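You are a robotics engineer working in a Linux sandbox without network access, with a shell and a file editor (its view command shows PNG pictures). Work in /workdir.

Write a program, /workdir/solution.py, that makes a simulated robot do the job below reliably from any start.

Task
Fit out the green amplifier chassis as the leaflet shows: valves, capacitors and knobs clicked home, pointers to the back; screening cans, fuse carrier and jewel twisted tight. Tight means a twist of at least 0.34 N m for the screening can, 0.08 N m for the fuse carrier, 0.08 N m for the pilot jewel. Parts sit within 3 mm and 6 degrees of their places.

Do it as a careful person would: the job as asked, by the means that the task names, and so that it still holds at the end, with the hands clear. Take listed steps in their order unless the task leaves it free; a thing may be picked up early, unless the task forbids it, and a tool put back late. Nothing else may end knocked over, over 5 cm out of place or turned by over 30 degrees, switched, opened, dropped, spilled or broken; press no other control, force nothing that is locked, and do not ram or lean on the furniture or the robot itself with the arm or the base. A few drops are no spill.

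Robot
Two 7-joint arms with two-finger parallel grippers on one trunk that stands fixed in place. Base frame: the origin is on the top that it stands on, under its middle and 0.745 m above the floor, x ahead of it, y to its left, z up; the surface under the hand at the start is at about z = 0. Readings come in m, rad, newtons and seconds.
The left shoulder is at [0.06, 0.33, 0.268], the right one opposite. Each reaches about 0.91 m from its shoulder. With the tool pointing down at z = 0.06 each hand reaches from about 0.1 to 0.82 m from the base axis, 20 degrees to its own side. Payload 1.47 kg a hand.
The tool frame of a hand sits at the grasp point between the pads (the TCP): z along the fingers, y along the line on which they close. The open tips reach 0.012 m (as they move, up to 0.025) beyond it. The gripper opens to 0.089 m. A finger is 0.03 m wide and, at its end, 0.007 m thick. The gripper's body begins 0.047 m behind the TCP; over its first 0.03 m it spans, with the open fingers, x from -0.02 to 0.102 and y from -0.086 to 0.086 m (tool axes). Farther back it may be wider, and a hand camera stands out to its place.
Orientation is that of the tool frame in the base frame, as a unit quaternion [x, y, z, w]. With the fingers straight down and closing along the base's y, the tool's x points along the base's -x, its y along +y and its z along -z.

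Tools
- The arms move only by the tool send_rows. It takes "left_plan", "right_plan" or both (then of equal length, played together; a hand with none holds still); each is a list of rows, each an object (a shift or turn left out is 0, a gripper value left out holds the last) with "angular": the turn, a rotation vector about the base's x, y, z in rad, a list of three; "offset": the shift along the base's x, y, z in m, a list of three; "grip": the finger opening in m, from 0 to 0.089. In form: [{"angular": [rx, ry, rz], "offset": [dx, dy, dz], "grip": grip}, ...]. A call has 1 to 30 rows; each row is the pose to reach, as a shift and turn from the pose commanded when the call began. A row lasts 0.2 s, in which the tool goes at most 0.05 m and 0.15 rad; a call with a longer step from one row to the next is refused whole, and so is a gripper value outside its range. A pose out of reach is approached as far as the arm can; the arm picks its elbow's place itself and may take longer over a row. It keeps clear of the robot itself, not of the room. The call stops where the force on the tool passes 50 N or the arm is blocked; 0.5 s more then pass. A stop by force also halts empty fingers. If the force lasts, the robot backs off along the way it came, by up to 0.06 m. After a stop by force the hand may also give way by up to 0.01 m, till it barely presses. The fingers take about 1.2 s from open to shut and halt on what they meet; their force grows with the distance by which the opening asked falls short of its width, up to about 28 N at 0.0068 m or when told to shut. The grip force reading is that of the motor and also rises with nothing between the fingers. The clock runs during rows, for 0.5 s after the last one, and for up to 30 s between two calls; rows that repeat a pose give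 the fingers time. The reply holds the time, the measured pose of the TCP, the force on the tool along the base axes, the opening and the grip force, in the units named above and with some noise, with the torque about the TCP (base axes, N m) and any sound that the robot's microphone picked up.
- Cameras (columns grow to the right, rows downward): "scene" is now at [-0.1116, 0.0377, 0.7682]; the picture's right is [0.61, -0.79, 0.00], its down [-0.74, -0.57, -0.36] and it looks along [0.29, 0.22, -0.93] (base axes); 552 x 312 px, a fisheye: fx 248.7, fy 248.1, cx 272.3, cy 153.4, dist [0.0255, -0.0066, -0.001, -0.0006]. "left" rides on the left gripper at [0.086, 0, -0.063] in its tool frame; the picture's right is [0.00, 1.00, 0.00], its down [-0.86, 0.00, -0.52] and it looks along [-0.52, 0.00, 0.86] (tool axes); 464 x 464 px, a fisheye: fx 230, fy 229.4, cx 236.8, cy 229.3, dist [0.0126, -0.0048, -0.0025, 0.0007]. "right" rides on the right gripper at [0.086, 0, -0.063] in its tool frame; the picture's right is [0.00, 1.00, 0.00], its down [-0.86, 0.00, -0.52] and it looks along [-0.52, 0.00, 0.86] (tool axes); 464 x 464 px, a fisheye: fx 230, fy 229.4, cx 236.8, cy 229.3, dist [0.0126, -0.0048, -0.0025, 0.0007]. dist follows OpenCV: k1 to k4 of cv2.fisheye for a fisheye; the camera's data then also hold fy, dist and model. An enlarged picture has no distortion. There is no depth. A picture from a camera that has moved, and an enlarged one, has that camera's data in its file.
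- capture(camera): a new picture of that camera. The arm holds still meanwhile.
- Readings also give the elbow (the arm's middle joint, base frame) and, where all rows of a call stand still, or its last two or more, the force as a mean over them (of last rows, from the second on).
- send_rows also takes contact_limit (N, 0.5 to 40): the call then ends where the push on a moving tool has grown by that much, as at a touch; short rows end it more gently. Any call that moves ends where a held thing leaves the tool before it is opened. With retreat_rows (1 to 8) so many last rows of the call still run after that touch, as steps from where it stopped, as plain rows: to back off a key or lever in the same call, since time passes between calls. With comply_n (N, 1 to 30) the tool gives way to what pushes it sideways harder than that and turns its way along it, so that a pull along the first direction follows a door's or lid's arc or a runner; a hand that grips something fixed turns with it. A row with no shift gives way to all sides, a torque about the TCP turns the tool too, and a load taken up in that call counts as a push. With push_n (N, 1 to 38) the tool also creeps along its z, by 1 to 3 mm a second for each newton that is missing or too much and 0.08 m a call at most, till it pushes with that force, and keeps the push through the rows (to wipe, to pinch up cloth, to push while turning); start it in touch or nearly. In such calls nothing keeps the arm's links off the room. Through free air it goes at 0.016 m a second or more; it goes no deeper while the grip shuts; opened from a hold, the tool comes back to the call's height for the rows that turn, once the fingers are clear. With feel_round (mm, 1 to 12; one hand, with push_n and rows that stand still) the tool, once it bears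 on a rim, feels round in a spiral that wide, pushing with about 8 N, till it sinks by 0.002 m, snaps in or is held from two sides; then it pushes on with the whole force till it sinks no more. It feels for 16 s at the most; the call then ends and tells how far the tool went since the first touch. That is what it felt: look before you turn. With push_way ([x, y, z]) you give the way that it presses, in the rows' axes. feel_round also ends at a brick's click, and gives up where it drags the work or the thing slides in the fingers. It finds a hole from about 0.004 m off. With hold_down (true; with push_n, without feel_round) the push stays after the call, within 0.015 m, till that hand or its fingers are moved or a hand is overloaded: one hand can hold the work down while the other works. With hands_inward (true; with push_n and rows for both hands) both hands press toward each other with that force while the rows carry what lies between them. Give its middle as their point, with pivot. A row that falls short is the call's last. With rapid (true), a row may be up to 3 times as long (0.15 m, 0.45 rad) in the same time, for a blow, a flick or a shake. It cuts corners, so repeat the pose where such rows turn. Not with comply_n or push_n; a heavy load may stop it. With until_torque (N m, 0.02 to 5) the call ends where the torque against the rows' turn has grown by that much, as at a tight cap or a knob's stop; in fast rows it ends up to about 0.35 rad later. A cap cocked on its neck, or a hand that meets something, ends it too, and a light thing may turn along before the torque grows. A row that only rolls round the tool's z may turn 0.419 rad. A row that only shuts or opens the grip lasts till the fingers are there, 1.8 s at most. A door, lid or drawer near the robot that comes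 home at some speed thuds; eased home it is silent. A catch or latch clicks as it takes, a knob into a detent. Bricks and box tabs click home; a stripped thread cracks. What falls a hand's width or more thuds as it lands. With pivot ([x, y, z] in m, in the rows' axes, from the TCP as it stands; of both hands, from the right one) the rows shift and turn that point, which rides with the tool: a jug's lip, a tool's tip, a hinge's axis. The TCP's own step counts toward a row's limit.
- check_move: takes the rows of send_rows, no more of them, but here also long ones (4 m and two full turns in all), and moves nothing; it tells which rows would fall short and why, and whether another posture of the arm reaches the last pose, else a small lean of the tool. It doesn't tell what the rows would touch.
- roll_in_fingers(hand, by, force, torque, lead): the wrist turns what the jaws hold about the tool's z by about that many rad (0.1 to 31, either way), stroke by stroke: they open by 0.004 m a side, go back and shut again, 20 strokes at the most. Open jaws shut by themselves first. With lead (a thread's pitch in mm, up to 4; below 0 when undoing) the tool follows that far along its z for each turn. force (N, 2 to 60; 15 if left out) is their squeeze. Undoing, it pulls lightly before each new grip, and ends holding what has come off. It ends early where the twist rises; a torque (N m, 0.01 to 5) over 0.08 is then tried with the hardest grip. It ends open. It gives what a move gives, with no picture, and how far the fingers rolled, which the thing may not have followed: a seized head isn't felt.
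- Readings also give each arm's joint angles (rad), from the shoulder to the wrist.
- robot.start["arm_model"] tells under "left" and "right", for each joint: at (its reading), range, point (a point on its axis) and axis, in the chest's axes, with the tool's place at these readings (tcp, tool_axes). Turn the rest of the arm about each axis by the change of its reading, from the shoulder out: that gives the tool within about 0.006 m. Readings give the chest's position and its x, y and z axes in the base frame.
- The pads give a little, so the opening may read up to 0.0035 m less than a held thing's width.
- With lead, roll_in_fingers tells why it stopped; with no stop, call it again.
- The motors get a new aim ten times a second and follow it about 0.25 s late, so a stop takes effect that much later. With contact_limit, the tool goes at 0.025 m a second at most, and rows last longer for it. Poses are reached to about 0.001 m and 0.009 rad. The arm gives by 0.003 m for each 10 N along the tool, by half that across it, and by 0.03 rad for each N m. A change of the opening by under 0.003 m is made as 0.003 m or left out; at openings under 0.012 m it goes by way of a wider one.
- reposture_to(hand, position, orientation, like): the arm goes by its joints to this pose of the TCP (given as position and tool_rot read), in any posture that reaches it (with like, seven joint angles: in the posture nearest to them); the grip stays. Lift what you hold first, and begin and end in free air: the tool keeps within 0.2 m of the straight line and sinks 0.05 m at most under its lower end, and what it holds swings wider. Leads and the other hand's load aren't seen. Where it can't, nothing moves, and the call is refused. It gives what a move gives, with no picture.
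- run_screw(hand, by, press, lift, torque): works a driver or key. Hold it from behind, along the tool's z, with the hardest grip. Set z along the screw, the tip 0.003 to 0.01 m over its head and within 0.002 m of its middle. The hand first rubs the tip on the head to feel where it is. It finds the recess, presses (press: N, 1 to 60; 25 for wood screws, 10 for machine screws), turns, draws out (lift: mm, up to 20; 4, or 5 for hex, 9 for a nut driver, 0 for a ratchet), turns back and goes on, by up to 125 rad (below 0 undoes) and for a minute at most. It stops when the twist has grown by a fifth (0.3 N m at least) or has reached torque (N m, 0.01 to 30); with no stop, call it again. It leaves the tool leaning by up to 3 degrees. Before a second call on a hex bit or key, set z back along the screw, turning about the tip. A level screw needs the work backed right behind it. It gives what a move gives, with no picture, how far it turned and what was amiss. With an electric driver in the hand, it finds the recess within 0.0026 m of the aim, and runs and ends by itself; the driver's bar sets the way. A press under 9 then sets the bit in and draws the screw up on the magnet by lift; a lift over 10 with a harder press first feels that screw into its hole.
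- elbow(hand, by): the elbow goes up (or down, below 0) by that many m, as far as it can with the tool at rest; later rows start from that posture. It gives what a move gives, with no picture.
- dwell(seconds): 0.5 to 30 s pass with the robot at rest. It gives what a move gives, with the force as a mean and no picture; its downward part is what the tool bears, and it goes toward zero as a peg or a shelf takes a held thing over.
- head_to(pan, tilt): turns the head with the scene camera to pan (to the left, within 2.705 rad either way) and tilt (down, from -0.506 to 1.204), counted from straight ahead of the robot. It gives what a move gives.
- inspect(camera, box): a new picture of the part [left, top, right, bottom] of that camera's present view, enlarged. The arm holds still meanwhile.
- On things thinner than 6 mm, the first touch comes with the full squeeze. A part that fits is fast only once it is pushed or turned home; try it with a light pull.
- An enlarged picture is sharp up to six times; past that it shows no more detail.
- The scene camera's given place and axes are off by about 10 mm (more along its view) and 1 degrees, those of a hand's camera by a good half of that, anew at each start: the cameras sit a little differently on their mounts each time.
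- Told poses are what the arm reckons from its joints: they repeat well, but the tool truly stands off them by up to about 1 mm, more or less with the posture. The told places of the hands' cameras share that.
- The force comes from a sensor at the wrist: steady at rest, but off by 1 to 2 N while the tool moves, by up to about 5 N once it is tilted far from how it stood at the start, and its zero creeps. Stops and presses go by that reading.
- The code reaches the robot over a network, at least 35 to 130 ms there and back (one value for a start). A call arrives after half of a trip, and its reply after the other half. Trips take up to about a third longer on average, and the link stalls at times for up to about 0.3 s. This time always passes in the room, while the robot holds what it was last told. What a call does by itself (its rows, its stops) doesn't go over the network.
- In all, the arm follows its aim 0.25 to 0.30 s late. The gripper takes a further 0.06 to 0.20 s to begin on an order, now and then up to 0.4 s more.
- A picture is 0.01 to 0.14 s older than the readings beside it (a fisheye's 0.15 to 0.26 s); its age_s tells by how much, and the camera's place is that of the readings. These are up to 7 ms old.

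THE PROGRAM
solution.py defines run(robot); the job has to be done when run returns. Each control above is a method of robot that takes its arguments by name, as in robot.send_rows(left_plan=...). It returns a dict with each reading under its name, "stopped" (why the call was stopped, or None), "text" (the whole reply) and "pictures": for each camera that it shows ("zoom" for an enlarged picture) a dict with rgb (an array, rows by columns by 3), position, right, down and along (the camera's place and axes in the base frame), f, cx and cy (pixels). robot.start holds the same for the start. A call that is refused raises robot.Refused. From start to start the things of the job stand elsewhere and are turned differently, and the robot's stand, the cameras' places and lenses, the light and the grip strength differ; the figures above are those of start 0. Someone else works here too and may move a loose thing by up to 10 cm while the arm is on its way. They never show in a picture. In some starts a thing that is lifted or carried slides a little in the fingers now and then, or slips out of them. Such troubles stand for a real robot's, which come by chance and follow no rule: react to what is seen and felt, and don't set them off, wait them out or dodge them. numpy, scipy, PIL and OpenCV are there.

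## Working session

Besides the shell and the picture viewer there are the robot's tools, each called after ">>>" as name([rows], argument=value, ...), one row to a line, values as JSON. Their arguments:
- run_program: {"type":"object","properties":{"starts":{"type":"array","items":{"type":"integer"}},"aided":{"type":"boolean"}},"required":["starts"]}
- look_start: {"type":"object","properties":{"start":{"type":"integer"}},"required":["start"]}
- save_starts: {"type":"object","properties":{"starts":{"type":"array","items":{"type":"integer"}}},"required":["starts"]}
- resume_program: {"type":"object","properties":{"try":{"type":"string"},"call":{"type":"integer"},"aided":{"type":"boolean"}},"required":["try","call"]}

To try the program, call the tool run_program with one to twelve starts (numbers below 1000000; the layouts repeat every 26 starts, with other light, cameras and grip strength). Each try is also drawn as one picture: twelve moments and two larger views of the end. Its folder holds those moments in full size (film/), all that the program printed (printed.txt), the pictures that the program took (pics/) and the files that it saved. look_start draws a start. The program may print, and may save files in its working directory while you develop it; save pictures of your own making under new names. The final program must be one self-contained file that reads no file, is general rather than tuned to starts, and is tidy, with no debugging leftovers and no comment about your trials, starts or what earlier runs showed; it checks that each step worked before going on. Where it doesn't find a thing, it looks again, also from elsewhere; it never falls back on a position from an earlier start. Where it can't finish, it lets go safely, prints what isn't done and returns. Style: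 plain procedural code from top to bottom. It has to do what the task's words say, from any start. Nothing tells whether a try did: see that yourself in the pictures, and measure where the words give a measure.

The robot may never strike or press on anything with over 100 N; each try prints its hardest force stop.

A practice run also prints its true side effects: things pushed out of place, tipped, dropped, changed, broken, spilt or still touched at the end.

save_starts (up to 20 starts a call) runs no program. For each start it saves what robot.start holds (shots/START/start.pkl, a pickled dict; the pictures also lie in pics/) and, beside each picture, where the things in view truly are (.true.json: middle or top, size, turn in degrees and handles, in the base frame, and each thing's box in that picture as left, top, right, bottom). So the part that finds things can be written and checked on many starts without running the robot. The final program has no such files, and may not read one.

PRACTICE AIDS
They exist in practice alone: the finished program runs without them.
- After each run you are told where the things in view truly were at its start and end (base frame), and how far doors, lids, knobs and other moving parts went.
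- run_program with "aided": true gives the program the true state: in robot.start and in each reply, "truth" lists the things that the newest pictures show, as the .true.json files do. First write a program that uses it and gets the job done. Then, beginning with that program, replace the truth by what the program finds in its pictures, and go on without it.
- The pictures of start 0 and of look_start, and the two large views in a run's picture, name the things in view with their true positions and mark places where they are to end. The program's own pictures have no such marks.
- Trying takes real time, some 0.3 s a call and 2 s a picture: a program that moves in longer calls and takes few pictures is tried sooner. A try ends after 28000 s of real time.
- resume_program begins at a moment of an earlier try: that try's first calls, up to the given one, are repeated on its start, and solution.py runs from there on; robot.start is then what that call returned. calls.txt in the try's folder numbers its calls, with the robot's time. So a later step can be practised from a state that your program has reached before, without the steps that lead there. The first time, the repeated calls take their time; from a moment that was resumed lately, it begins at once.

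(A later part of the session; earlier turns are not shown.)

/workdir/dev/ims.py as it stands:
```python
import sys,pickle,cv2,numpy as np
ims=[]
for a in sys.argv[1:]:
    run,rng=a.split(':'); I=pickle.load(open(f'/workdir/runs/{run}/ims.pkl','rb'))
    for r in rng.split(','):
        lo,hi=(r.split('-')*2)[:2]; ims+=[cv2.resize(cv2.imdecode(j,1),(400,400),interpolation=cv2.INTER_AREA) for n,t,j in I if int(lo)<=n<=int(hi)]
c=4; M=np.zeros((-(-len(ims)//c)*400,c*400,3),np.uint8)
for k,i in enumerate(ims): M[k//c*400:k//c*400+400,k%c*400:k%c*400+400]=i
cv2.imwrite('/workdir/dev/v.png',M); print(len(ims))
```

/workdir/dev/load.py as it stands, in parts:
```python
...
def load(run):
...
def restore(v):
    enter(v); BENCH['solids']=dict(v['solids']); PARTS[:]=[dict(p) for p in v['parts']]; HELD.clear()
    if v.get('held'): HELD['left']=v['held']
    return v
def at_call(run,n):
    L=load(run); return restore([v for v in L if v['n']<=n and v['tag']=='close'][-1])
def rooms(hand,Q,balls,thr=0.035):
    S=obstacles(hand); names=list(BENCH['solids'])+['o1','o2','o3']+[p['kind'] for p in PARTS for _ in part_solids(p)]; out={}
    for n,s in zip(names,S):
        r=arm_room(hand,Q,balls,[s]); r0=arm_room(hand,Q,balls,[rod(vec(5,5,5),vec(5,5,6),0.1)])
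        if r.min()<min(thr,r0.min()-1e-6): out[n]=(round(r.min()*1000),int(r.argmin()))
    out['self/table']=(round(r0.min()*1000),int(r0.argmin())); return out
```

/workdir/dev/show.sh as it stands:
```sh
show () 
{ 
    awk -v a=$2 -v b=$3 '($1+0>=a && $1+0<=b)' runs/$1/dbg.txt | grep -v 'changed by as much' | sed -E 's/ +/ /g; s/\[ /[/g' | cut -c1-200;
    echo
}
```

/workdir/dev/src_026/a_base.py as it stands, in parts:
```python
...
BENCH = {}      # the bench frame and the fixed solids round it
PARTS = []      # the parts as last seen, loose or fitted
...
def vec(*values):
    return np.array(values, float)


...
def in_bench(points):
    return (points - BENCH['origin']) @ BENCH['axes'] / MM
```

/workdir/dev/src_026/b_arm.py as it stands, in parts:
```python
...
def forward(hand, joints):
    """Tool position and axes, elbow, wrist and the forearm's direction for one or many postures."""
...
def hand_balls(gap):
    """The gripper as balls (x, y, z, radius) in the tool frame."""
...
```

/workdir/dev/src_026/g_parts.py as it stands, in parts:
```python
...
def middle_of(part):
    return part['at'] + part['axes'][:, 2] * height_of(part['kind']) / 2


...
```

```bash
cd /workdir; cat dev/src/i_plan.py dev/src/j_stock.py
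```

```text
# ---------------------------------------------------------------- planning

ZONES = {                                   # mm: the stretch of a part's axis that the pads may hold
    'knob': (7, 21), 'jewel': (0, 14), 'fuse': (18, 31), 'capacitor': (2, 69), 'small valve': (10, 48),
    'can': (0, 69), 'footed valve': (42, 78),
}
SEATED = {                                  # bench mm: the height of a fitted part's underside
    'knob': 65, 'jewel': 65, 'fuse': 64, 'capacitor': 63, 'small valve': 70, 'can': 64, 'footed valve': 64,
}
HEADINGS = np.arange(16) * np.pi / 8
LET_GO = 0.009                              # how much wider than a part the fingers open to release it


def wary_balls(gap):
    """The gripper with a margin: a slight one at the fingers and a wider one behind them."""
    balls = hand_balls(gap)
    balls[:, 3] += np.where(balls[:, 2] > -0.025, 0.0012, 0.005)
    return balls


def in_tool(part, position, axes):
    return {'kind': part['kind'], 'at': (part['at'] - position) @ axes, 'axes': axes.T @ part['axes']}


def in_base(held, position, axes):
    return {'kind': held['kind'], 'at': position + axes @ held['at'], 'axes': axes @ held['axes']}


def tool_for(held, part):
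    """The tool pose that puts the held part into this pose."""
    axes = part['axes'] @ held['axes'].T
    return part['at'] - axes @ held['at'], axes


def holds_of(part, rough):
    """The stretches by which the pads can hold the part. Each has a frame, its ends along that frame's z,
    whether the part is wider below it, the spins about z at which the fingers may close, and a cost."""
    kind, at, axes = part['kind'], part['at'], part['axes']
    if abs(axes[2, 2]) > 0.8:
        spins = np.arange(0, 24, 6 if kind == 'knob' else 1) * np.pi / 12
    else:
        rolls = np.arange(-4, 5) * 0.15 if rough > 1 else np.arange(-2, 3) * 0.2
        spins = np.arctan2(axes[2, 1], axes[2, 0]) + np.r_[rolls, rolls + np.pi]
    holds = [(at, axes, *ZONES[kind], kind == 'footed valve' or (kind == 'knob' and axes[2, 2] > 0.8), spins, 0)]
    if rough and kind == 'footed valve':
        holds.append((at, axes, 14, 40, False, spins, 0.2))
    elif rough > 1 and abs(axes[2, 2]) < 0.5 and kind != 'small valve':
        holds.append((middle_of(part), frame(axes[:, 2], UP)[:, [1, 2, 0]], -3, 3, False, (0, np.pi), 0))
    return holds


def pad_places(low, high, ledge, lean, least):
    """Where the fingertips may lie, across and along a stretch, for a tool that is this far off a straight
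    grip from its top; and what each place costs."""
    along, beyond = (a.reshape(-1, 1) for a in np.meshgrid(np.arange(low - 12, high + 12, 2),
                                                           (-9, -7, -5, -3, -1.5, 0, 1.5, 3, 6, 9)))
    line, sin, cos = np.arange(-20, 110), np.sin(lean), np.cos(lean)
    across = beyond * np.sign(round(sin, 3))
    depth = np.minimum(15 - np.abs(across * cos - (line - along) * sin),
                       19 - np.abs(across * sin + (line - along) * cos - 19))
    grasp = (depth / 3).clip(0, 1) * ((line >= low) & (line <= high))
    length = grasp.sum(1) + 1e-6
    cost = 8 / length + 0.008 * np.abs(grasp @ line / length - (low + 2 * high) / 3) + 0.01 * np.abs(beyond[:, 0] - 6 * abs(sin))
    good = (length >= least) & ~(ledge & ((depth > 0) & (line < low)).any(1))
    return across[good, 0] * MM, along[good, 0] * MM, cost[good]


def grips_of(part, leans, rough, skew=0):
    """The ways to take a part that leave the gripper room, one for each direction of the tool, with the
    places that the tool may take. With a skew the closing fingers turn the part by that angle."""
    aligned, grips = placed(part['kind'], middle_of(part), about_z(skew) @ part['axes']), []
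    for at, own, low, high, ledge, spins, more in holds_of(aligned, rough):
        corners = (corners_of(aligned) - at) @ own
        corners = corners[(corners[:, 2] >= low * MM) | (not ledge)]
        for lean in leans:
            across, along, costs = pad_places(low, high, ledge, lean, 2.5 if rough > 1 else 6)
            for spin in spins:
                spun, reach = own @ about_z(spin), corners @ about_z(spin)[:, 1]
                axes, width = spun @ about_y(np.pi - lean), np.ptp(reach)
                if axes[2, 2] < -0.4 and len(costs):
                    tips = np.c_[across, np.full(len(along), reach.min() + width / 2), along]
                    grips.append({'part': aligned, 'axes': axes, 'width': width, 'skew': abs(skew), 'costs': costs,
                                  'positions': at + tips @ spun.T - fingertip(width) * axes[:, 2],
                                  'cost': more + 2 * max(0, axes[2, 2] + 0.72) + 1.2 * abs(axes[2, 1]) + 2 * abs(skew)})
    return grips


def clear_places(grip, part, solids):
    """The places of a grip at which the fingers have room, open and shut: cost, position and opening."""
    shut, options = room_for(grip['positions'], grip['axes'], wary_balls(grip['width']), solids), {}
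    free = np.flatnonzero(shut > 0)
    for wider, more in ((0.006, 0.6), (0.016, 0)) if len(free) else ():
        gap = min(0.089, grip['width'] + wider + 0.04 * grip['skew'])
        room = room_for(grip['positions'][free], grip['axes'], wary_balls(gap), solids + part_solids(part))
        for k, least in zip(free, np.minimum(shut[free], room)):
            if least > 0:
                options[k] = (grip['costs'][k] + more - 80 * min(least, 0.003), grip['positions'][k], gap)
    return sorted(options.values(), key=lambda option: option[0])


def way_in(hand, position, axes, balls, solids, backs, carried=np.zeros((0, 4))):
    """The posture from which the tool can slide to a pose, the step back to there, and the cost; or None."""
    if any(apart((position, axes), pose) < 0.018 for pose in BARRED):
        return None
    joints, cost = best_posture(hand, position, axes, balls[:3], solids, 0.008, joints_of(hand))
    for back in backs if joints is not None else ():
        start = follow(hand, joints, position + back, axes)
        if (start is not None and arm_room(hand, start[None], np.vstack([balls, carried]), solids)[0] > 0.006
                and room_for(position + np.linspace(0, 1, 12)[:, None] * back, axes, balls, solids).min() > 0):
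            return {'position': position, 'axes': axes, 'joints': start, 'back': back, 'cost': 0.3 * cost}
    return None


def way_to_put(hand, held, width, goals, solids):
    """The best way to bring the held part down into one of the goal poses, or None."""
    if not goals:
        return None
    positions, axes = (np.array(values) for values in zip(*[tool_for(held, goal) for goal in goals]))
    balls = np.vstack([wary_balls(width), wary_balls(min(0.089, width + LET_GO))])
    room = room_for(positions, axes, balls, solids)
    costs, ways = vec(*[goal['cost'] for goal in goals]) - 80 * room.clip(None, 0.01), []
    for k in [k for k in np.argsort(costs) if room[k] > 0][:60]:
        if len(ways) >= 4 and costs[k] > min(way['cost'] for way in ways):
            break
        way = way_in(hand, positions[k], axes[k], balls, solids, np.outer((0.03, 0.05, 0.08, 0.11), UP), part_balls(held))
        if way:
            ways.append(dict(way, goal=goals[k], cost=way['cost'] + costs[k]))
    return min(ways, key=lambda way: way['cost'], default=None)


def seats(held, place):
    """The poses that the held part may have in its place. A knob must be held by the flats of its bar."""
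    kind, yaws = held['kind'], np.arange(24) * np.pi / 12
    if kind == 'knob':
        yaws = [BENCH['yaw'] + np.pi / 2] if abs(held['axes'][1, 1]) > 0.99 else []
    return [{'kind': kind, 'at': on_bench(*place[:2], SEATED[kind]), 'axes': about_z(yaw), 'cost': 0} for yaw in yaws]


def ease_of_taking(hand, spot, solids):
    """For each heading of a part's top, the cost of a grip from that side when the part lies at the spot."""
    return [best_posture(hand, spot + 0.05 * UP, axes, hand_balls(0.04), solids, 0.008)[1]
            for axes in about_z(HEADINGS) @ about_y(np.pi + 0.75)]


def free_spots(hand, part):
    """A few roomy, level spots within easy reach where the part can be put down, each with its costs."""
    spots = grid(on_bench(0, -70, 0), BENCH['axes'], (0.46, 0.2), 0.02).reshape(-1, 3)
    spots[:, 2] = [floor_under(spot) for spot in spots]
    x, y, _ = in_bench(spots).T
    x0, x1, y0, y1 = BOXES['board'][:4]
    to_edge = np.abs(np.max([x0 - x, x - x1, y0 - y, y - y1], 0)) * MM
    solids = obstacles(hand, [part, 'board'])
    room = np.min([distance(spots + 0.012 * UP, solid) for solid in solids], 0)
    away = np.linalg.norm(spots - part['at'], axis=1)
    cost = (4 * np.abs(np.linalg.norm((spots - SHOULDER[hand])[:, :2], axis=1) - 0.42) - 15 * room.clip(None, 0.11)
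            + 0.7 * away + 0.5 * part.get('moves', 0) * (away < 0.1) + 0.2 * RANDOM.random(len(spots)))
    cost[(room < 0.05) | (to_edge < (0.03 if height_of(part['kind']) < 0.04 else 0.05))] = np.inf
    found = []
    while len(found) < 5 and np.isfinite(cost.min()):
        found.append((spots[cost.argmin()], cost.min()))
        cost[np.linalg.norm(spots - found[-1][0], axis=1) < 0.11] = np.inf
    return [(spot, cost - found[0][1], ease_of_taking(hand, spot, solids)) for spot, cost in found]


def rests(held, width, spots, may_lie=True):
    """Poses in which the held part may be let go so that it is easier to fit: standing, if it can stand,
    or lying so that it can be taken from its top."""
    kind, goals, balls = held['kind'], [], np.vstack([wary_balls(width), wary_balls(min(0.089, width + LET_GO))])
    lean, pitches = np.arctan2(-held['axes'][0, 2], -held['axes'][2, 2]), {}
    if abs(held['axes'][1, 2]) < 0.7 and kind in ('knob', 'jewel', 'capacitor', 'can'):
        tilts = (0, 0.15, 0.3, 0.45, 0.56) if kind == 'knob' else (0,)
        pitches = {np.sign(lean) * tilt - lean: 2.5 * tilt ** 2 for tilt in tilts}
    if may_lie:
        pitches.update({np.sign(lean) * np.pi / 2 - lean: 2} if abs(held['axes'][1, 2]) < 0.7 else {0: 2, 0.4: 2, -0.4: 2})
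    for pitch, cost in pitches.items():
        tool = about_y(np.pi + pitch)
        level = in_base(held, np.zeros(3), tool)
        lowest = corners_of(level)[:, 2].min()
        drop = max(0, lowest - (balls[:, :3] @ tool[2] - balls[:, 3]).min() + 0.0002)
        if tool[2, 2] > -0.45 or drop > (0.007 if kind == 'knob' or cost else 0):
            continue
        for axes in about_z(HEADINGS) @ level['axes']:
            heading = np.cos(HEADINGS - np.arctan2(axes[1, 2], axes[0, 2])).argmax()
            for spot, more, ease in spots:
                later = 0.4 * min(ease[heading], 5) if axes[2, 2] < 0.7 else 0
                goals.append(dict(placed(kind, spot + (middle_of(level)[2] - lowest + drop) * UP, axes),
                                  cost=cost + more + later + 150 * drop + 2 * max(0, tool[2, 2] + 0.72)))
    return goals


def plan(hand, part, grips, goals_for):
    """The best of the grips from which the part can be brought into one of its goal poses, or None."""
    solids, puts, plans = obstacles(hand, [part]), {}, []
    telling = [0, 2] if part['kind'] == 'knob' else [2]
    for grip in sorted(grips, key=lambda grip: grip['cost'] + grip['costs'].min()):
        axes, middling = grip['axes'], grip['positions'][grip['costs'].argmin()]
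        if len(plans) >= 8:
            break
        if not len(postures(hand, middling + 0.02 * unit(SHOULDER[hand] - middling), axes)):
            continue
        along, misses = -0.07 * axes[:, 2], 0
        backs = [0.07 * unit(UP + unit(along)), along, 0.07 * UP, along * (1, 1, 0.4), 0.045 * UP, along * (0.7, 0.7, 0.3)]
        for cost, position, gap in clear_places(grip, part, solids):
            held = in_tool(grip['part'], position, axes)
            key = (*np.round(middle_of(held) / 0.003), *np.round(held['axes'][:, telling] * 20).ravel())
            if key in puts and puts[key] is None:
                continue
            pick = way_in(hand, position, axes, wary_balls(gap), solids + part_solids(part), backs)
            if pick:
                puts[key] = way_to_put(hand, held, grip['width'], goals_for(held, grip['width']), solids)
                if puts[key]:
                    plans.append(dict(pick, held=held, width=grip['width'], gap=gap, put=puts[key],
                                      cost=grip['cost'] + cost + pick['cost'] + puts[key]['cost']))
                    break
            misses += not pick
            if misses >= 4:
                break
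    return min(plans, key=lambda found: found['cost'], default=None)


def plan_fit(hand, part, place):
    """A grip from which the part can go straight into its place, the straighter the better."""
    most = 22.5 if part['kind'] == 'knob' else 60
    grips = grips_of(part, np.radians(np.arange(-most, most + 1, 7.5)), 0)
    for grip in grips:
        grip['cost'] += 0.8 * np.arccos(min(1, -grip['axes'][:, 2] @ part['axes'][:, 2]))
    return plan(hand, part, grips, lambda held, width: seats(held, place))


def plan_rest(hand, part):
    """A grip from which the part can be put down better. A short part is stood up if that can be done,
    and awkward grips are tried last."""
    spots, near, all_round = free_spots(hand, part), np.arange(-67.5, 68, 7.5), np.arange(-172.5, 181, 7.5)
    stages = [(all_round, 1, [0], False), (all_round, 2, [0], False)][:1 + part.get('moves', 0)]
    stages *= part['kind'] in ('knob', 'jewel')
    stages += [(near, 1, [0], True), (all_round, 1, [0], True), (all_round, 2, [0], True),
               (all_round[1::2], 2, (0.3, -0.3, 0.55, -0.55), True)]
    for leans, rough, skews, may_lie in stages:
        grips = [grip for skew in skews for grip in grips_of(part, np.radians(leans), rough, skew)]
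        found = plan(hand, part, grips, lambda held, width: rests(held, width, spots, may_lie))
        if found:
            return found
    return None
# ---------------------------------------------------------------- taking stock

LOOKOUTS = [(-400, -130), (-420, 140), (-150, -210), (-150, 160), (100, 160), (130, -190), (370, 130), (370, -130)]
TILE = 125                                  # mm between the middles of the pictures of a search


def loose(kind):
    return [part for part in PARTS if part['kind'] == kind and not part.get('fitted')]


def forget(part):
    PARTS[:] = [other for other in PARTS if other is not part]


def spine_of(part):
    return part['at'] + np.linspace(0.2, 0.8, 5)[:, None] * height_of(part['kind']) * part['axes'][:, 2]


def collides(part, but=None):
    """Whether this pose runs through a fixed thing or through another part."""
    others = [other for other in PARTS if other is not but]
    solids = [solid for name, solid in BENCH['solids'].items() if name != 'leaflet']
    return (clearance(spine_of(part), 0, solids + [solid for other in others for solid in part_solids(other)]) < 0.001
            or any(clearance(spine_of(other), 0, part_solids(part)) < 0.001 for other in others))


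def in_rack(kind, point, reach):
    poses = [{'kind': kind, 'at': on_bench(*hole), 'axes': np.eye(3)} for hole in RACK_HOLES.get(kind, ())]
    return [dict(pose, racked=True) for pose in poses if np.linalg.norm((pose['at'] - point)[:2]) < reach]


def scan(hand, lookout, tiles, side):
    """Pictures of the tiles round a lookout (bench mm), each with its middle; and a wide picture."""
    if not look_at(hand, on_bench(*lookout, 130), 0.245, side):
        return [], None
    pictures = [(zoom(hand, point, 0.125), point) for point in [on_bench(*tile, 15) for tile in tiles]]
    return [pair for pair in pictures if pair[0]], photograph(hand)


def sightings(picture, point):
    """All that may be a missing part in this picture."""
    view, found = study(picture, point, 0.135, 0.0005), []
    for kind in SHAPES:
        if sum(part['kind'] == kind for part in PARTS) < len(PLACES[kind]):
            poses = [pose for pose in search(view, kind, point, 0.092, 0.002, rest_turns(kind, 24), 4)
                     if pose['score'] > 200]
            found += [rate([view], refine([view], pose, (0.01, 0.01, 0.002, 0.1, 0.1, 0.3))) for pose in poses]
            found += [rate([view], pose) for pose in in_rack(kind, point, 0.092)]
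    return [pose for pose in found if pose['colour'] > 0.4 and pose['sharp'] > 0.4 and pose['score'] > 400
            and corners_of(pose)[:, 2].min() < floor_under(middle_of(pose)) + 0.02]


def survey(hand, side):
    """Search the whole bench. The pictures from the back also place the leaflet."""
    tiles = grid(np.zeros(2), np.eye(2), (4 * TILE, 2 * TILE), TILE).reshape(-1, 2)
    nearest = np.linalg.norm(tiles[:, None] - LOOKOUTS, axis=-1).argmin(1)
    pictures, wides = [], []
    for k, lookout in enumerate(LOOKOUTS):
        more, wide = scan(hand, lookout, tiles[nearest == k], side)
        pictures += more
        if wide and abs(lookout[0]) < 200 and lookout[1] > 0:
            wides.append(wide)
    if wides and 'leaflet foot' not in BENCH['solids']:
        find_leaflet(wides)
    dbg_pictures(pictures, wides)
    return [pose for picture, point in pictures for pose in sightings(picture, point)]


def search_round(hand, point, side):
    """Search the neighbourhood of a point."""
    middle = in_bench(point)[:2]
    tiles = middle + TILE / 2 * np.array([(1, 1), (1, -1), (-1, -1), (-1, 1)])
    return [pose for picture, point in scan(hand, middle, tiles, side)[0] for pose in sightings(picture, point)]


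def close_view(hand, part):
    half = 0.065 if height_of(part['kind']) > 0.05 else 0.045
    picture = zoom(hand, middle_of(part), half)
    dbg_keep(picture, 'close', part=dict(part))
    return picture and study(picture, middle_of(part), half, half / 210)


def settled(part):
    """The pose made exact, where it is next to a plain way of resting."""
    kind, middle, axes = part['kind'], middle_of(part), part['axes']
    floors = {floor_under(corner) for corner in corners_of(part)[::3]}
    if abs(axes[2, 2]) > 0.994:
        axis = np.sign(axes[2, 2]) * UP
    elif abs(axes[2, 2]) < 0.06 and kind != 'knob':
        axis = unit(axes[:, 2] * (1, 1, 0)) - 0.022 * UP * (kind == 'footed valve')
    else:
        return part
    pose = placed(kind, middle, frame(axis, axes[:, 0]))
    drop = max(floors) - corners_of(pose)[:, 2].min()
    return dict(part, at=pose['at'] + drop * UP, axes=pose['axes']) if abs(drop) < 0.0025 else part


def best_fit(views, part):
    """The pose near that of the part that suits the views best."""
    kind, middle = part['kind'], middle_of(part)
    poses = [leaning for pose in search(views[0], kind, middle, 0.016, 0.001, rest_turns(kind, 72), 4)
             for leaning in leanings(views[0], pose)]
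    fits = [rate(views, settled(refine(views, pose, (0.01, 0.01, 0.004, 0.2, 0.2, 0.3))))
            for pose in poses + [placed(kind, middle, part['axes'])]]
    fits += [rate(views, refine(views, pose, (3e-4, 3e-4, 1e-4, 1e-3, 1e-3, 1e-3))) for pose in in_rack(kind, middle, 0.03)]
    return max(fits, key=lambda fit: fit['score'] * (1.2 if fit.get('racked') else 1))


def right_way_up(views, part):
    """The part with its ends the right way round, and whether the views leave no doubt of that.
    A can has a small hole in its top and a wide one below, a capacitor a light disc on top."""
    kind, middle, axis, vote = part['kind'], middle_of(part), part['axes'][:, 2], 0
    if kind not in ('can', 'capacitor'):
        return dict(part, sure=True)
    other_way = dict(part, **placed(kind, middle, part['axes'] @ about_y(np.pi)))
    for view in views:
        facing = unit(view['eye'] - middle) @ axis
        if abs(facing) > 0.48 and kind == 'can':
            end = middle + np.sign(facing) * axis * height_of(kind) / 2
            vote += np.sign(facing) * (ring_in(view, end, axis, 0.0058) - ring_in(view, end, axis, 0.0121) + 0.08) / 0.17
        elif abs(facing) > 0.48:
            vote += (rate([view], part)['score'] - rate([view], other_way)['score']) / 350
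    return dict(part if vote >= 0 else other_way, sure=abs(vote) > 1, vote=abs(vote))


def has_brown_foot(views, part):
    reds = [view['looks'][paint(view, part, len(view['rgb']))[0] == 1, 1] for view in views]
    return part['kind'] == 'footed valve' and np.mean(np.concatenate(reds) > 0.42) > 0.35


def merit(fit):
    """Above 0 for a fit that can be trusted. Plain glass is mimicked by so much that it has to fit better."""
    return min(fit['colour'], 1.2) + 4 * fit['sharp'] - (4.3 if fit['kind'] == 'small valve' and not fit.get('racked') else 3.7)


def examine(hand, part):
    """Look at a part from close by and from several sides, and note its pose. False if it is not there."""
    views, fit, side = [], part, UP
    for look in range(4):
        if look_at(hand, middle_of(fit), 0.19, side, [part], [view['eye'] for view in views]):
            view = close_view(hand, fit)
            if view:
                views.append(view)
                fit = right_way_up(views, best_fit(views, fit))
                dbg_fit('examine %d' % look, fit, views)
                if len(views) >= 2 and (merit(fit) < -0.9 or merit(fit) > 0.3 and fit['sure']):
                    break
        homeward = unit((on_bench(100, -60, 0) - middle_of(fit)) * (1, 1, 0))
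        axis = fit['axes'][:, 2] * (1, 1, 0)
        along = unit(axis) * np.sign(axis @ homeward) if abs(fit['axes'][2, 2]) < 0.7 else homeward
        side = unit(UP + 1.1 * about_z((0, np.pi, 1.2, 0)[look]) @ along)
    if not views or merit(fit) < 0 or collides(fit, part):
        return False
    part.update(at=fit['at'], axes=fit['axes'], sure=fit['sure'], brown=has_brown_foot(views, fit), examined=True, real=True)
    return True


def take_stock(hand, candidates=()):
    """Fill the gaps in the set of parts from the candidates, and examine each part whose pose is in doubt."""
    while True:
        for pose in sorted(candidates, key=lambda pose: -pose['score'] * (3 if pose.get('racked') else 1)):
            if sum(part['kind'] == pose['kind'] for part in PARTS) < len(PLACES[pose['kind']]) and not collides(pose):
                PARTS.append({key: pose[key] for key in ('kind', 'at', 'axes')})
        doubtful = [part for part in PARTS if not part.get('examined')]
        if not doubtful:
            return
        part = min(doubtful, key=lambda part: np.linalg.norm(part['at'] - pose_of(hand)[0]))
        kind, middle = part['kind'], middle_of(part)
        candidates = [pose for pose in candidates
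                      if pose['kind'] != kind or np.linalg.norm(middle_of(pose) - middle) > 0.015]
        if not examine(hand, part):
            dbg('  not there:', kind, in_bench(middle).round())
            forget(part)
            if part.get('real'):
                candidates += search_round(hand, middle, UP)
```

```bash
cd /workdir; ls runs/026_start44/pics | sed -n '1,400p' | grep -E '^(3[4-9]|4[0-2])' | grep png | tr '\n' ' '; cat dev/load.py; cat dev/x40.py; cat runs/026_start44/printed.txt | head
```

```text
346_zoom.png 359_zoom.png 367_zoom.png import glob,pickle,json,sys,time
exec(''.join(open(f).read() for f in sorted(glob.glob('/workdir/dev/src/[a-y]_*.py'))))
np.set_printoptions(precision=3,suppress=True,linewidth=170)
def std_bench(s): set_bench(vec(0.4555,0.2494,0)+(0.0355*vec(1,1,0) if s%26==2 else 0),np.radians(-135))
def load(run):
    L=pickle.load(open(f'/workdir/runs/{run}'+'/log.pkl','rb'))
    for v in L:
        if 'png' in v: v['rgb']=cv2.imdecode(v['png'],1)
    for v in L:
        for p in v.get('parts',[])+[v.get('part') or {},v.get('held') or {}]:
            if p.get('kind') in('black valve','brown valve'): p['kind']='footed valve'
    if run.startswith('021'):
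        for v in L:
            o,y=v['bench']; v['eye']=v['eye']+(o[2]-0.0011)*v['left'][0][1][:,2]; v['bench']=(o*(1,1,0),y)
    return L
def montage(ims,cols,out='/workdir/dev/v.png',scale=1):
    ims=[cv2.resize(np.ascontiguousarray(i),None,fx=scale,fy=scale,interpolation=cv2.INTER_AREA) if scale!=1 else i for i in ims]
    h=max(i.shape[0] for i in ims); w=max(i.shape[1] for i in ims); M=np.zeros((-(-len(ims)//cols)*h,cols*w,3),np.uint8)
    for k,i in enumerate(ims): r,c=divmod(k,cols); M[r*h:r*h+i.shape[0],c*w:c*w+i.shape[1]]=i if i.ndim==3 else i[...,None]
    cv2.imwrite(out,M[:,:,::-1])
def draw_solid(im,v,solid,col=(255,255,0)):
    m,ax,h=solid
    if len(h)==3:
        import itertools
        for a in range(3):
            for s in itertools.product((1,-1),repeat=2):
                P=np.zeros((12,3)); P[:,a]=np.linspace(-1,1,12); P[:,[i for i in range(3) if i!=a]]=s; P=m+(P*h)@ax.T
                if ((P-v['eye'])@v['axes'][:,2]>0.02).all(): cv2.polylines(im,[(project(v,P)*16).astype(np.int32)],False,col,1,cv2.LINE_AA,4)
    else:
        t=np.linspace(0,6.3,40)
        for s in (1,-1):
            P=m+np.c_[h[0]*np.cos(t),h[0]*np.sin(t),s*h[1]+0*t]@ax.T
            if ((P-v['eye'])@v['axes'][:,2]>0.02).all(): cv2.polylines(im,[(project(v,P)*16).astype(np.int32)],False,col,1,cv2.LINE_AA,4)
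def ray(v,uv):
    x=(uv[0]-v['cx'])/v['f']; y=(uv[1]-v['cy'])/v.get('fy',v['f']) if v.get('model') else (uv[1]-v['cy'])/v['f']
    if v.get('model'):
        td=np.hypot(x,y); t=td
        for _ in range(8): t=td/np.polyval([*v['dist'][::-1],1],t*t)
        return v['axes']@vec(np.sin(t)*x/td,np.sin(t)*y/td,np.cos(t))
    return v['axes']@unit(vec(x,y,1))
def tri(*obs):
    M=np.zeros((3,3)); b=np.zeros(3)
    for v,uv in obs: d=ray(v,uv); Q=np.eye(3)-np.outer(d,d); M+=Q; b+=Q@v['eye']
    P=np.linalg.solve(M,b); return in_bench(P).round(1),round(1000*max(np.linalg.norm(np.cross(P-v['eye'],ray(v,uv))) for v,uv in obs),1)
def onz(v,uv,z):
    d=ray(v,uv); return in_bench(v['eye']+d*(z*MM+BENCH['origin'][2]-v['eye'][2])/d[2]).round(1)
def plane(v,P0,ex,ey,xr,yr,res,tick=20):
    xs=np.arange(xr[0],xr[1],res); ys=np.arange(yr[1],yr[0],-res); X,Y=np.meshgrid(xs,ys)
    P=BENCH['origin']+((vec(*P0)+X[...,None]*vec(*ex)+Y[...,None]*vec(*ey))*MM)@BENCH['axes'].T
    im=sample(v['rgb'],project(v,P)).copy()
    for x in np.arange(np.ceil(xr[0]/tick)*tick,xr[1],tick):
        c=int((x-xr[0])/res); cv2.putText(im,'%d'%x,(c+2,12),0,0.36,(255,255,0))
        for y in np.arange(np.ceil(yr[0]/tick)*tick,yr[1],tick):
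            r=int((yr[1]-y)/res); cv2.circle(im,(c,r),1,(255,255,0),-1)
            if x<xr[0]+tick: cv2.putText(im,'%d'%y,(2,r-2),0,0.36,(255,255,0))
    return im
KIND={'pointer knob':'knob','pilot jewel':'jewel','fuse carrier':'fuse','tall can capacitor':'capacitor','small glass valve':'small valve','screening can':'can','black-footed valve':'footed valve','brown-footed valve':'footed valve'}
def enter(v):
    """restore NOW and BENCH for a logged picture"""
    set_bench(*v['bench'])
    for h in HANDS:
        (p,R),q,g=v[h]; NOW[h+'_position']=p; NOW[h+'_tool_rot']=Rotation.from_matrix(R).as_quat(); NOW[h+'_joint angles']=q; NOW[h+'_finger_gap']=g
        if 'mounts' in v: MOUNTS[h]=dict(v['mounts'][h],rgb=np.zeros((464,464,3),np.uint8))
    if 'gripper' not in v: v['gripper']=gripper_solids(v.get('hand','left'))
    return v
def overlay(view,parts,cols=((255,255,0),(0,255,255),(255,0,255)),txt=None):
    im=view['rgb'].copy()
    for p,c in zip(parts,list(cols)+[(255,255,0)]*30):
        o=outline(view,p)
        if o is None: continue
        for u in project(view,o[0]): cv2.circle(im,tuple(np.int32(u*16).tolist()),10,c,-1,cv2.LINE_AA,4)
    if txt:
        for k,t in enumerate(txt.split('\n')): cv2.putText(im,t,(3,16+17*k),0,0.55,(255,255,255),1,cv2.LINE_AA)
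    return im
def dbg(*a,**k): pass
dbg_yaw=dbg_keep=dbg_fit=dbg_pictures=dbg_stock=dbg_step=dbg
def restore(v):
    enter(v); BENCH['solids']=dict(v['solids']); PARTS[:]=[dict(p) for p in v['parts']]; HELD.clear()
    if v.get('held'): HELD['left']=v['held']
    return v
def at_call(run,n):
    L=load(run); return restore([v for v in L if v['n']<=n and v['tag']=='close'][-1])
def rooms(hand,Q,balls,thr=0.035):
    S=obstacles(hand); names=list(BENCH['solids'])+['o1','o2','o3']+[p['kind'] for p in PARTS for _ in part_solids(p)]; out={}
    for n,s in zip(names,S):
        r=arm_room(hand,Q,balls,[s]); r0=arm_room(hand,Q,balls,[rod(vec(5,5,5),vec(5,5,6),0.1)])
        if r.min()<min(thr,r0.min()-1e-6): out[n]=(round(r.min()*1000),int(r.argmin()))
    out['self/table']=(round(r0.min()*1000),int(r0.argmin())); return out


def _run(robot):
    NOW.update(robot.start, robot=robot); hand='left'
    S=pickle.load(open('/workdir/runs/024_start5/states.pkl','rb'))
    b,p,m,kind,place=pickle.loads(S[min(n for n in S if pickle.loads(S[n])[3]=='capacitor')]); BENCH.update(b); PARTS[:]=p; MOUNTS.update(m)
    for kind,name in (('fuse','fuse carrier'),('jewel','pilot jewel')):
        part=[p for p in PARTS if p['kind']==kind][0]
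        part['at']=on_bench(*PLACES[kind][0][:2],SEATED[kind]+2)
        def yaw():
            call('capture',camera=hand); T=[t for t in NOW['truth'] if t['name']==name]
            return (T[0]['yaw'],T[0]['centre'][2]) if T else None
        if not grip_from_above(hand,part,np.arange(12)*np.pi/6,1.0): dbg('no grip'); continue
        R0=pose_of(hand)[1]; s=''
        dbg(kind,yaw())
        for k in range(14):
            send(hand,[{'angular':[0,0,-0.015]}]*3)
            tq=NOW[hand+'_torque'][2]-NOW['idle torque']
            dbg('  %.1f deg tq %.3f'%(np.degrees(turn_between(R0,pose_of(hand)[1])[2]),tq),yaw())
            if tq>0.17: break
        set_grip(hand,0.032); dbg('open',yaw()); back_out(hand,0.05*UP)
All parts are fitted.
```

```bash
cd /workdir; cat > /tmp/a.py <<'E'
exec(open('/workdir/dev/load.py').read())
L=load('026_start44')
for v in L:
    if 340<=v['n']<=385: print(v['n'],v['tag'],v['left'][1],in_bench(v['left'][0][0]) if BENCH else '' ) if restore(v) else 0
v=at_call('026_start44',368)
for q in ([0.96,0.56,0.83,2.78,2.12,-0.98,0.4],[0.57,0.09,0.93,2.9,1.44,-0.81,0.23],[0.5,0.75,1.37,2.82,2.1,-1.17,0.51],v['left'][1]):
    q=vec(*q); p,R,e,w,a=forward('left',q)
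    print('q',q,'tcp',in_bench(p),'base',p,'z',R[:,2]@BENCH['axes'],'x',R[:,0]@BENCH['axes'],'elbow',in_bench(e),'wrist',in_bench(w))
    print(rooms('left',q[None],hand_balls(0.023),0.05))
for p in PARTS: print(p['kind'],in_bench(middle_of(p)).round(),p.get('fitted'))
E
python3 /tmp/a.py | cut -c1-260; ls runs/026_start44/pics | wc -l; ls runs/026_start44/pics | tr '\n' ' ' | cut -c1-1500
```

```text
368 close [ 0.654  0.496  1.211  2.773  2.257 -0.974  0.316] [ 258.882 -193.924   51.118]
383 close [-0.792  0.391  0.206  2.101  0.904  1.318  0.654] [-139.78   -80.121  120.518]
q [ 0.96  0.56  0.83  2.78  2.12 -0.98  0.4 ] tcp [ 220.864 -176.976   33.389] base [0.175 0.218 0.033] z [-0.628  0.078 -0.774] x [-0.771  0.076  0.633] elbow [ 293.912 -161.496  497.444] wrist [ 426.583 -231.017  179.831]
{'board': (-2, 0), 'pole': (1, 0), 'fuse': (0, 0), 'self/table': (4, 0)}
q [ 0.57  0.09  0.93  2.9   1.44 -0.81  0.23] tcp [228.371   1.762 112.117] base [0.297 0.087 0.112] z [-0.359  0.606 -0.71 ] x [-0.735  0.285  0.615] elbow [ 251.89  -272.183  557.012] wrist [ 361.359 -181.805  235.825]
{'pole': (32, 0), ('left', 'shoulder'): (30, 0), 'self/table': (40, 0)}
q [ 0.5   0.75  1.37  2.82  2.1  -1.17  0.51] tcp [ 257.767 -195.636   49.94 ] base [0.136 0.205 0.05 ] z [-0.499  0.034 -0.866] x [-0.863  0.07   0.5  ] elbow [ 214.629 -123.822  475.266] wrist [ 435.283 -245.565  230.719]
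{'board': (20, 0), 'pole': (8, 0), 'fuse': (10, 0), 'self/table': (21, 0)}
q [ 0.654  0.496  1.211  2.773  2.257 -0.974  0.316] tcp [ 258.981 -194.028   50.704] base [0.136 0.203 0.051] z [-0.502  0.035 -0.864] x [-0.862  0.064  0.503] elbow [ 251.765 -176.645  516.913] wrist [ 443.391 -230.864  227.686]
{'board': (19, 0), 'pole': (-9, 0), 'fuse': (11, 0), 'self/table': (22, 0)}
footed valve [-306. -126.   28.] None
footed valve [ -31. -190.   16.] None
footed valve [-365.  161.   16.] None
capacitor [-386.  -31.   29.] None
capacitor [-342.   47.   29.] None
can [  96. -119.   27.] None
small valve [-223.  -75.   49.] None
can [420.  61.  22.] None
small valve [-223.   66.   49.] None
small valve [-223.   -5.   49.] None
fuse [ 224. -192.   12.] None
can [-180. -249.   14.] None
knob [128. -62.  76.] True
knob [ 80. -62.  76.] True
knob [ 32. -62.  76.] True
knob [-16. -62.  76.] True
jewel [-73. -62.  81.] True
444
000_left.json 000_left.png 000_right.json 000_right.png 000_scene.json 000_scene.png 002_scene.json 002_scene.png 007_left.json 007_left.png 008_zoom.json 008_zoom.png 009_zoom.json 009_zoom.png 012_zoom.json 012_zoom.png 013_zoom.json 013_zoom.png 017_zoom.json 017_zoom.png 021_zoom.json 021_zoom.png 022_zoom.json 022_zoom.png 025_zoom.json 025_zoom.png 026_zoom.json 026_zoom.png 030_zoom.json 030_zoom.png 031_zoom.json 031_zoom.png 035_zoom.json 035_zoom.png 036_zoom.json 036_zoom.png 040_zoom.json 040_zoom.png 041_zoom.json 041_zoom.png 042_zoom.json 042_zoom.png 043_zoom.json 043_zoom.png 044_zoom.json 044_zoom.png 045_left.json 045_left.png 048_zoom.json 048_zoom.png 049_zoom.json 049_zoom.png 050_zoom.json 050_zoom.png 051_zoom.json 051_zoom.png 052_zoom.json 052_zoom.png 053_left.json 053_left.png 057_zoom.json 057_zoom.png 058_zoom.json 058_zoom.png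 059_zoom.json 059_zoom.png 060_zoom.json 060_zoom.png 061_left.json 061_left.png 065_zoom.json 065_zoom.png 066_zoom.json 066_zoom.png 067_zoom.json 067_zoom.png 068_zoom.json 068_zoom.png 069_zoom.json 069_zoom.png 070_zoom.json 070_zoom.png 071_left.json 071_left.png 074_zoom.json 074_zoom.png 075_zoom.json 075_zoom.png 076_zoom.json 076_zoom.png 077_zoom.json 077_zoom.png 078_zoom.json 078_zoom.png 080_zoom.json 080_zoom.png 081_left.json 081_left.png 084_zoom.json 084_zoom.png 085_zoom.json 085_zoom.png 086_zoom.json 086_zoom.png 087_zoom.json 087_zoom.png 088_zoom.json 088_zoom.png 089_left.json 089_left.png 093_zoom.
```

View /workdir/runs/026_start44/film.png

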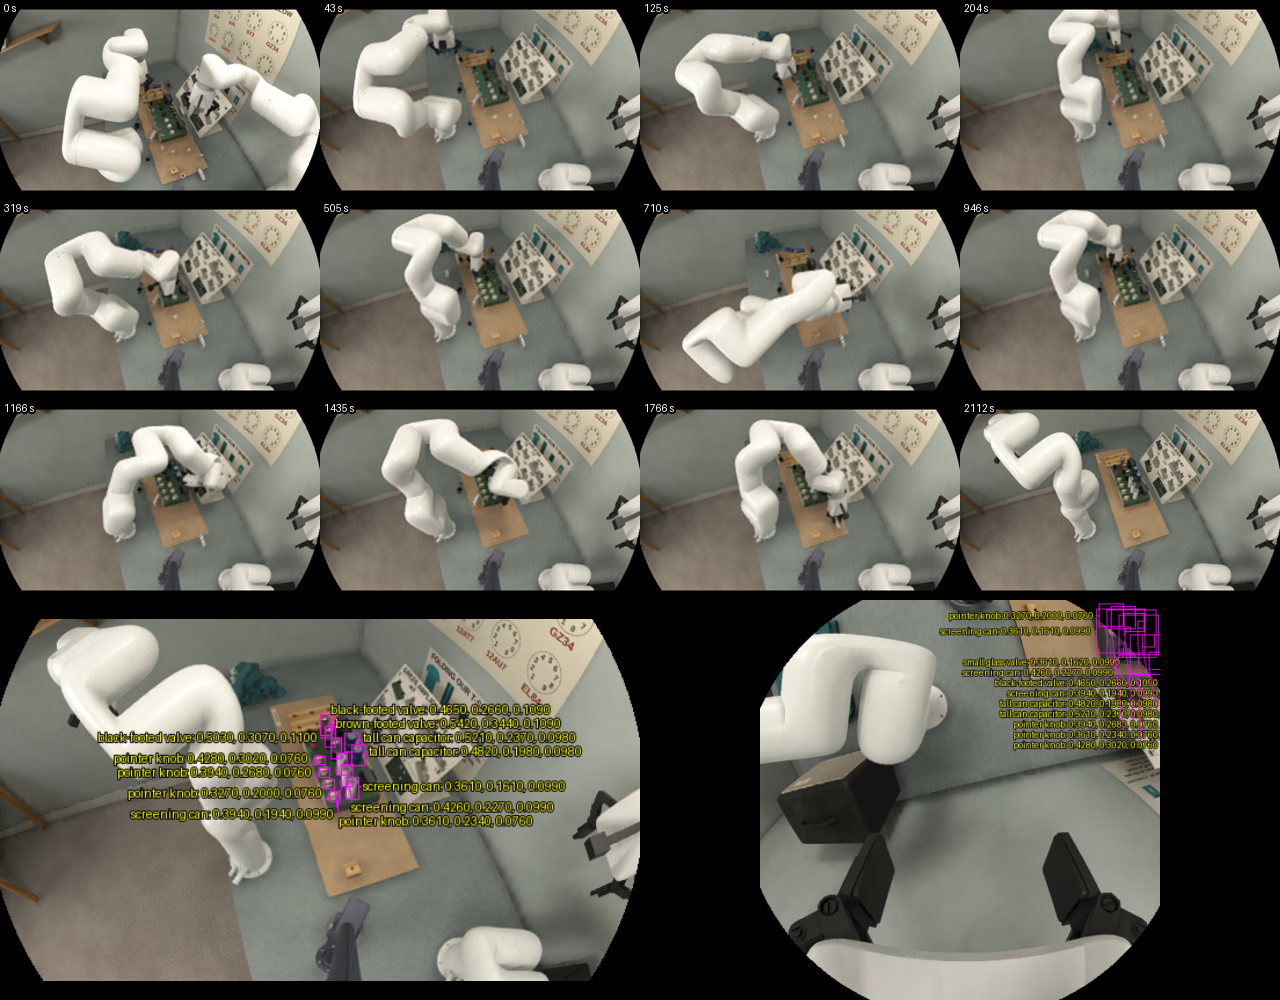

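```bash
cd /workdir; . dev/show.sh; show 026_start44 472 560 | cut -c1-230 | head -50; python3 dev/ims.py 026_start44:419-472; grep -h STOP runs/026_*/dbg.txt | cut -c12-130 | sed 's/[0-9.]\+/N/g' | sort | uniq -c | sort -rn | head
```

```text
 472 786.1 INSERT FAILED
 494 824.1 put down [0.09 0.05 -0.18] [-0.9, -0.1, 0.1]
 502 836.3 examine 0 fuse [228. -174. 9.] sc 2688 col 2.94 sh 0.98 err [0.5 -0.3 -2.3] tilt 79/90
 505 843.6 examine 1 fuse [227. -175. 12.] sc 5806 col 2.87 sh 0.99 err [0.4 0.1 0.5] tilt 90/90
 505 843.6 rest plan fuse [227. -175. 12.] cost 2.5 -> [280. 70. 24.] [-0.7 -0.7 -0. ]
 510 851.5 before fuse [227. -175. 12.] sc 2611 col 2.93 sh 1.00 err [0.4 0.3 0.5] tilt 90/90 shift [0. 0.3 0. ]
 512 856.7 gripped 31.2 of 31.3 [0.4, 0.7, 0.7] off [-0.31 0.2 -0.19]
 517 863.8 put down [0.7 -0.06 -0.31] [0.0, 0.8, 1.0]
 522 868.9 examine 0 fuse [280. 83. 24.] sc 2692 col 2.63 sh 0.99 err [0.2 -0.4 -0.5] tilt 90/90
 525 872.7 examine 1 fuse [280. 83. 24.] sc 4839 col 1.99 sh 0.98 err [0. -0.2 -0.5] tilt 90/90
 525 872.7 fit plan [280. 83. 24.] cost 1.3 lean 60
 528 877.5 before fuse [279. 83. 23.] sc 1997 col 1.68 sh 1.00 err [0.7 -0. -0.5] tilt 90/90 shift [0.7 0.2 -0. ]
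 530 882.7 gripped 22.8 of 23.0 [-0.4, 0.3, 0.2] off [0.43 0.28 0.51]
 536 890.2 in hand fuse [-129. -62. 109.] sc 2089 col 2.05 sh 0.99 err [-1.3 -1.2 -0.7] tilt 1/0 | moved [-0.2 -0.1 0.5] rot [0. -0.4 0. ] was sh 0.99 err [-1.2 -1.1 -1.3] tilt 0/0
 538 893.8 press 6 at [-130.2 -59.9 76.6] [3.1, -1.7, -0.9] 
 539 896.0 press 6 at [-130.6 -59.5 67.3] [-0.3, -1.5, 5.5] 
 540 898.3 press 6 at [-130.5 -59.4 67.3] [-1.1, -1.5, 7.7] 
 547 909.2 gripped for the twist 22.8 of 23.4 [6.3, 1.6, 0.3] [-0.12 0.09 -0.01 2.29 0. 0.75 -1.43]
 548 946.2 roll [-130.7 -58.9 112.3] an, tilt: [0.499, 0.998] | stops so far: 2, the hardest at 54 N | fingers rolled: 7.994 | strokes: 4
 549 972.2 STOP roll_in_fingers the twist at the wrist rose to the torque asked for
 549 972.2 roll [-130.9 -58.4 110.8] an, tilt: [0.499, 0.998] | stops so far: 2, the hardest at 54 N | fingers rolled: 4.433 | strokes: 4 | stopped: the twist at the wrist rose to the torque asked for
 550 973.7 STEP capacitor (-36, 52) ref 130 cpu 145
 550 973.7 fit plan [-386. -31. 29.] cost 0.5 lean 60
 554 979.8 before capacitor [-388. -30. 29.] sc 9451 col 2.73 sh 0.97 err [-0.4 0.7 0.2] tilt 90/90 shift [2.5 -0. -0. ]
 556 985.0 gripped 34.8 of 34.4 [-0.4, 0.8, 2.9] off [0.23 -0.72 0.81]

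7
     79    STOP send_rows stopped in row N (left hand): the force on the tool changed by as much as was asked; the commanded po
     31    STOP send_rows stopped in row N (left hand): the torque grew by the amount asked; the commanded pose is now the meas
     24    STOP roll_in_fingers the twist at the wrist rose to the torque asked for
     10    STOP send_rows stopped in row N (left hand): the arm was blocked (arm near the robot's body); the commanded pose is 
      8    STOP send_rows stopped in row N (left hand): the torque grew by the amount asked; the commanded pose is now the mea
      1    STOP send_rows stopped in row N (left hand): the held thing left the tool; the commanded pose is now the measured on
```

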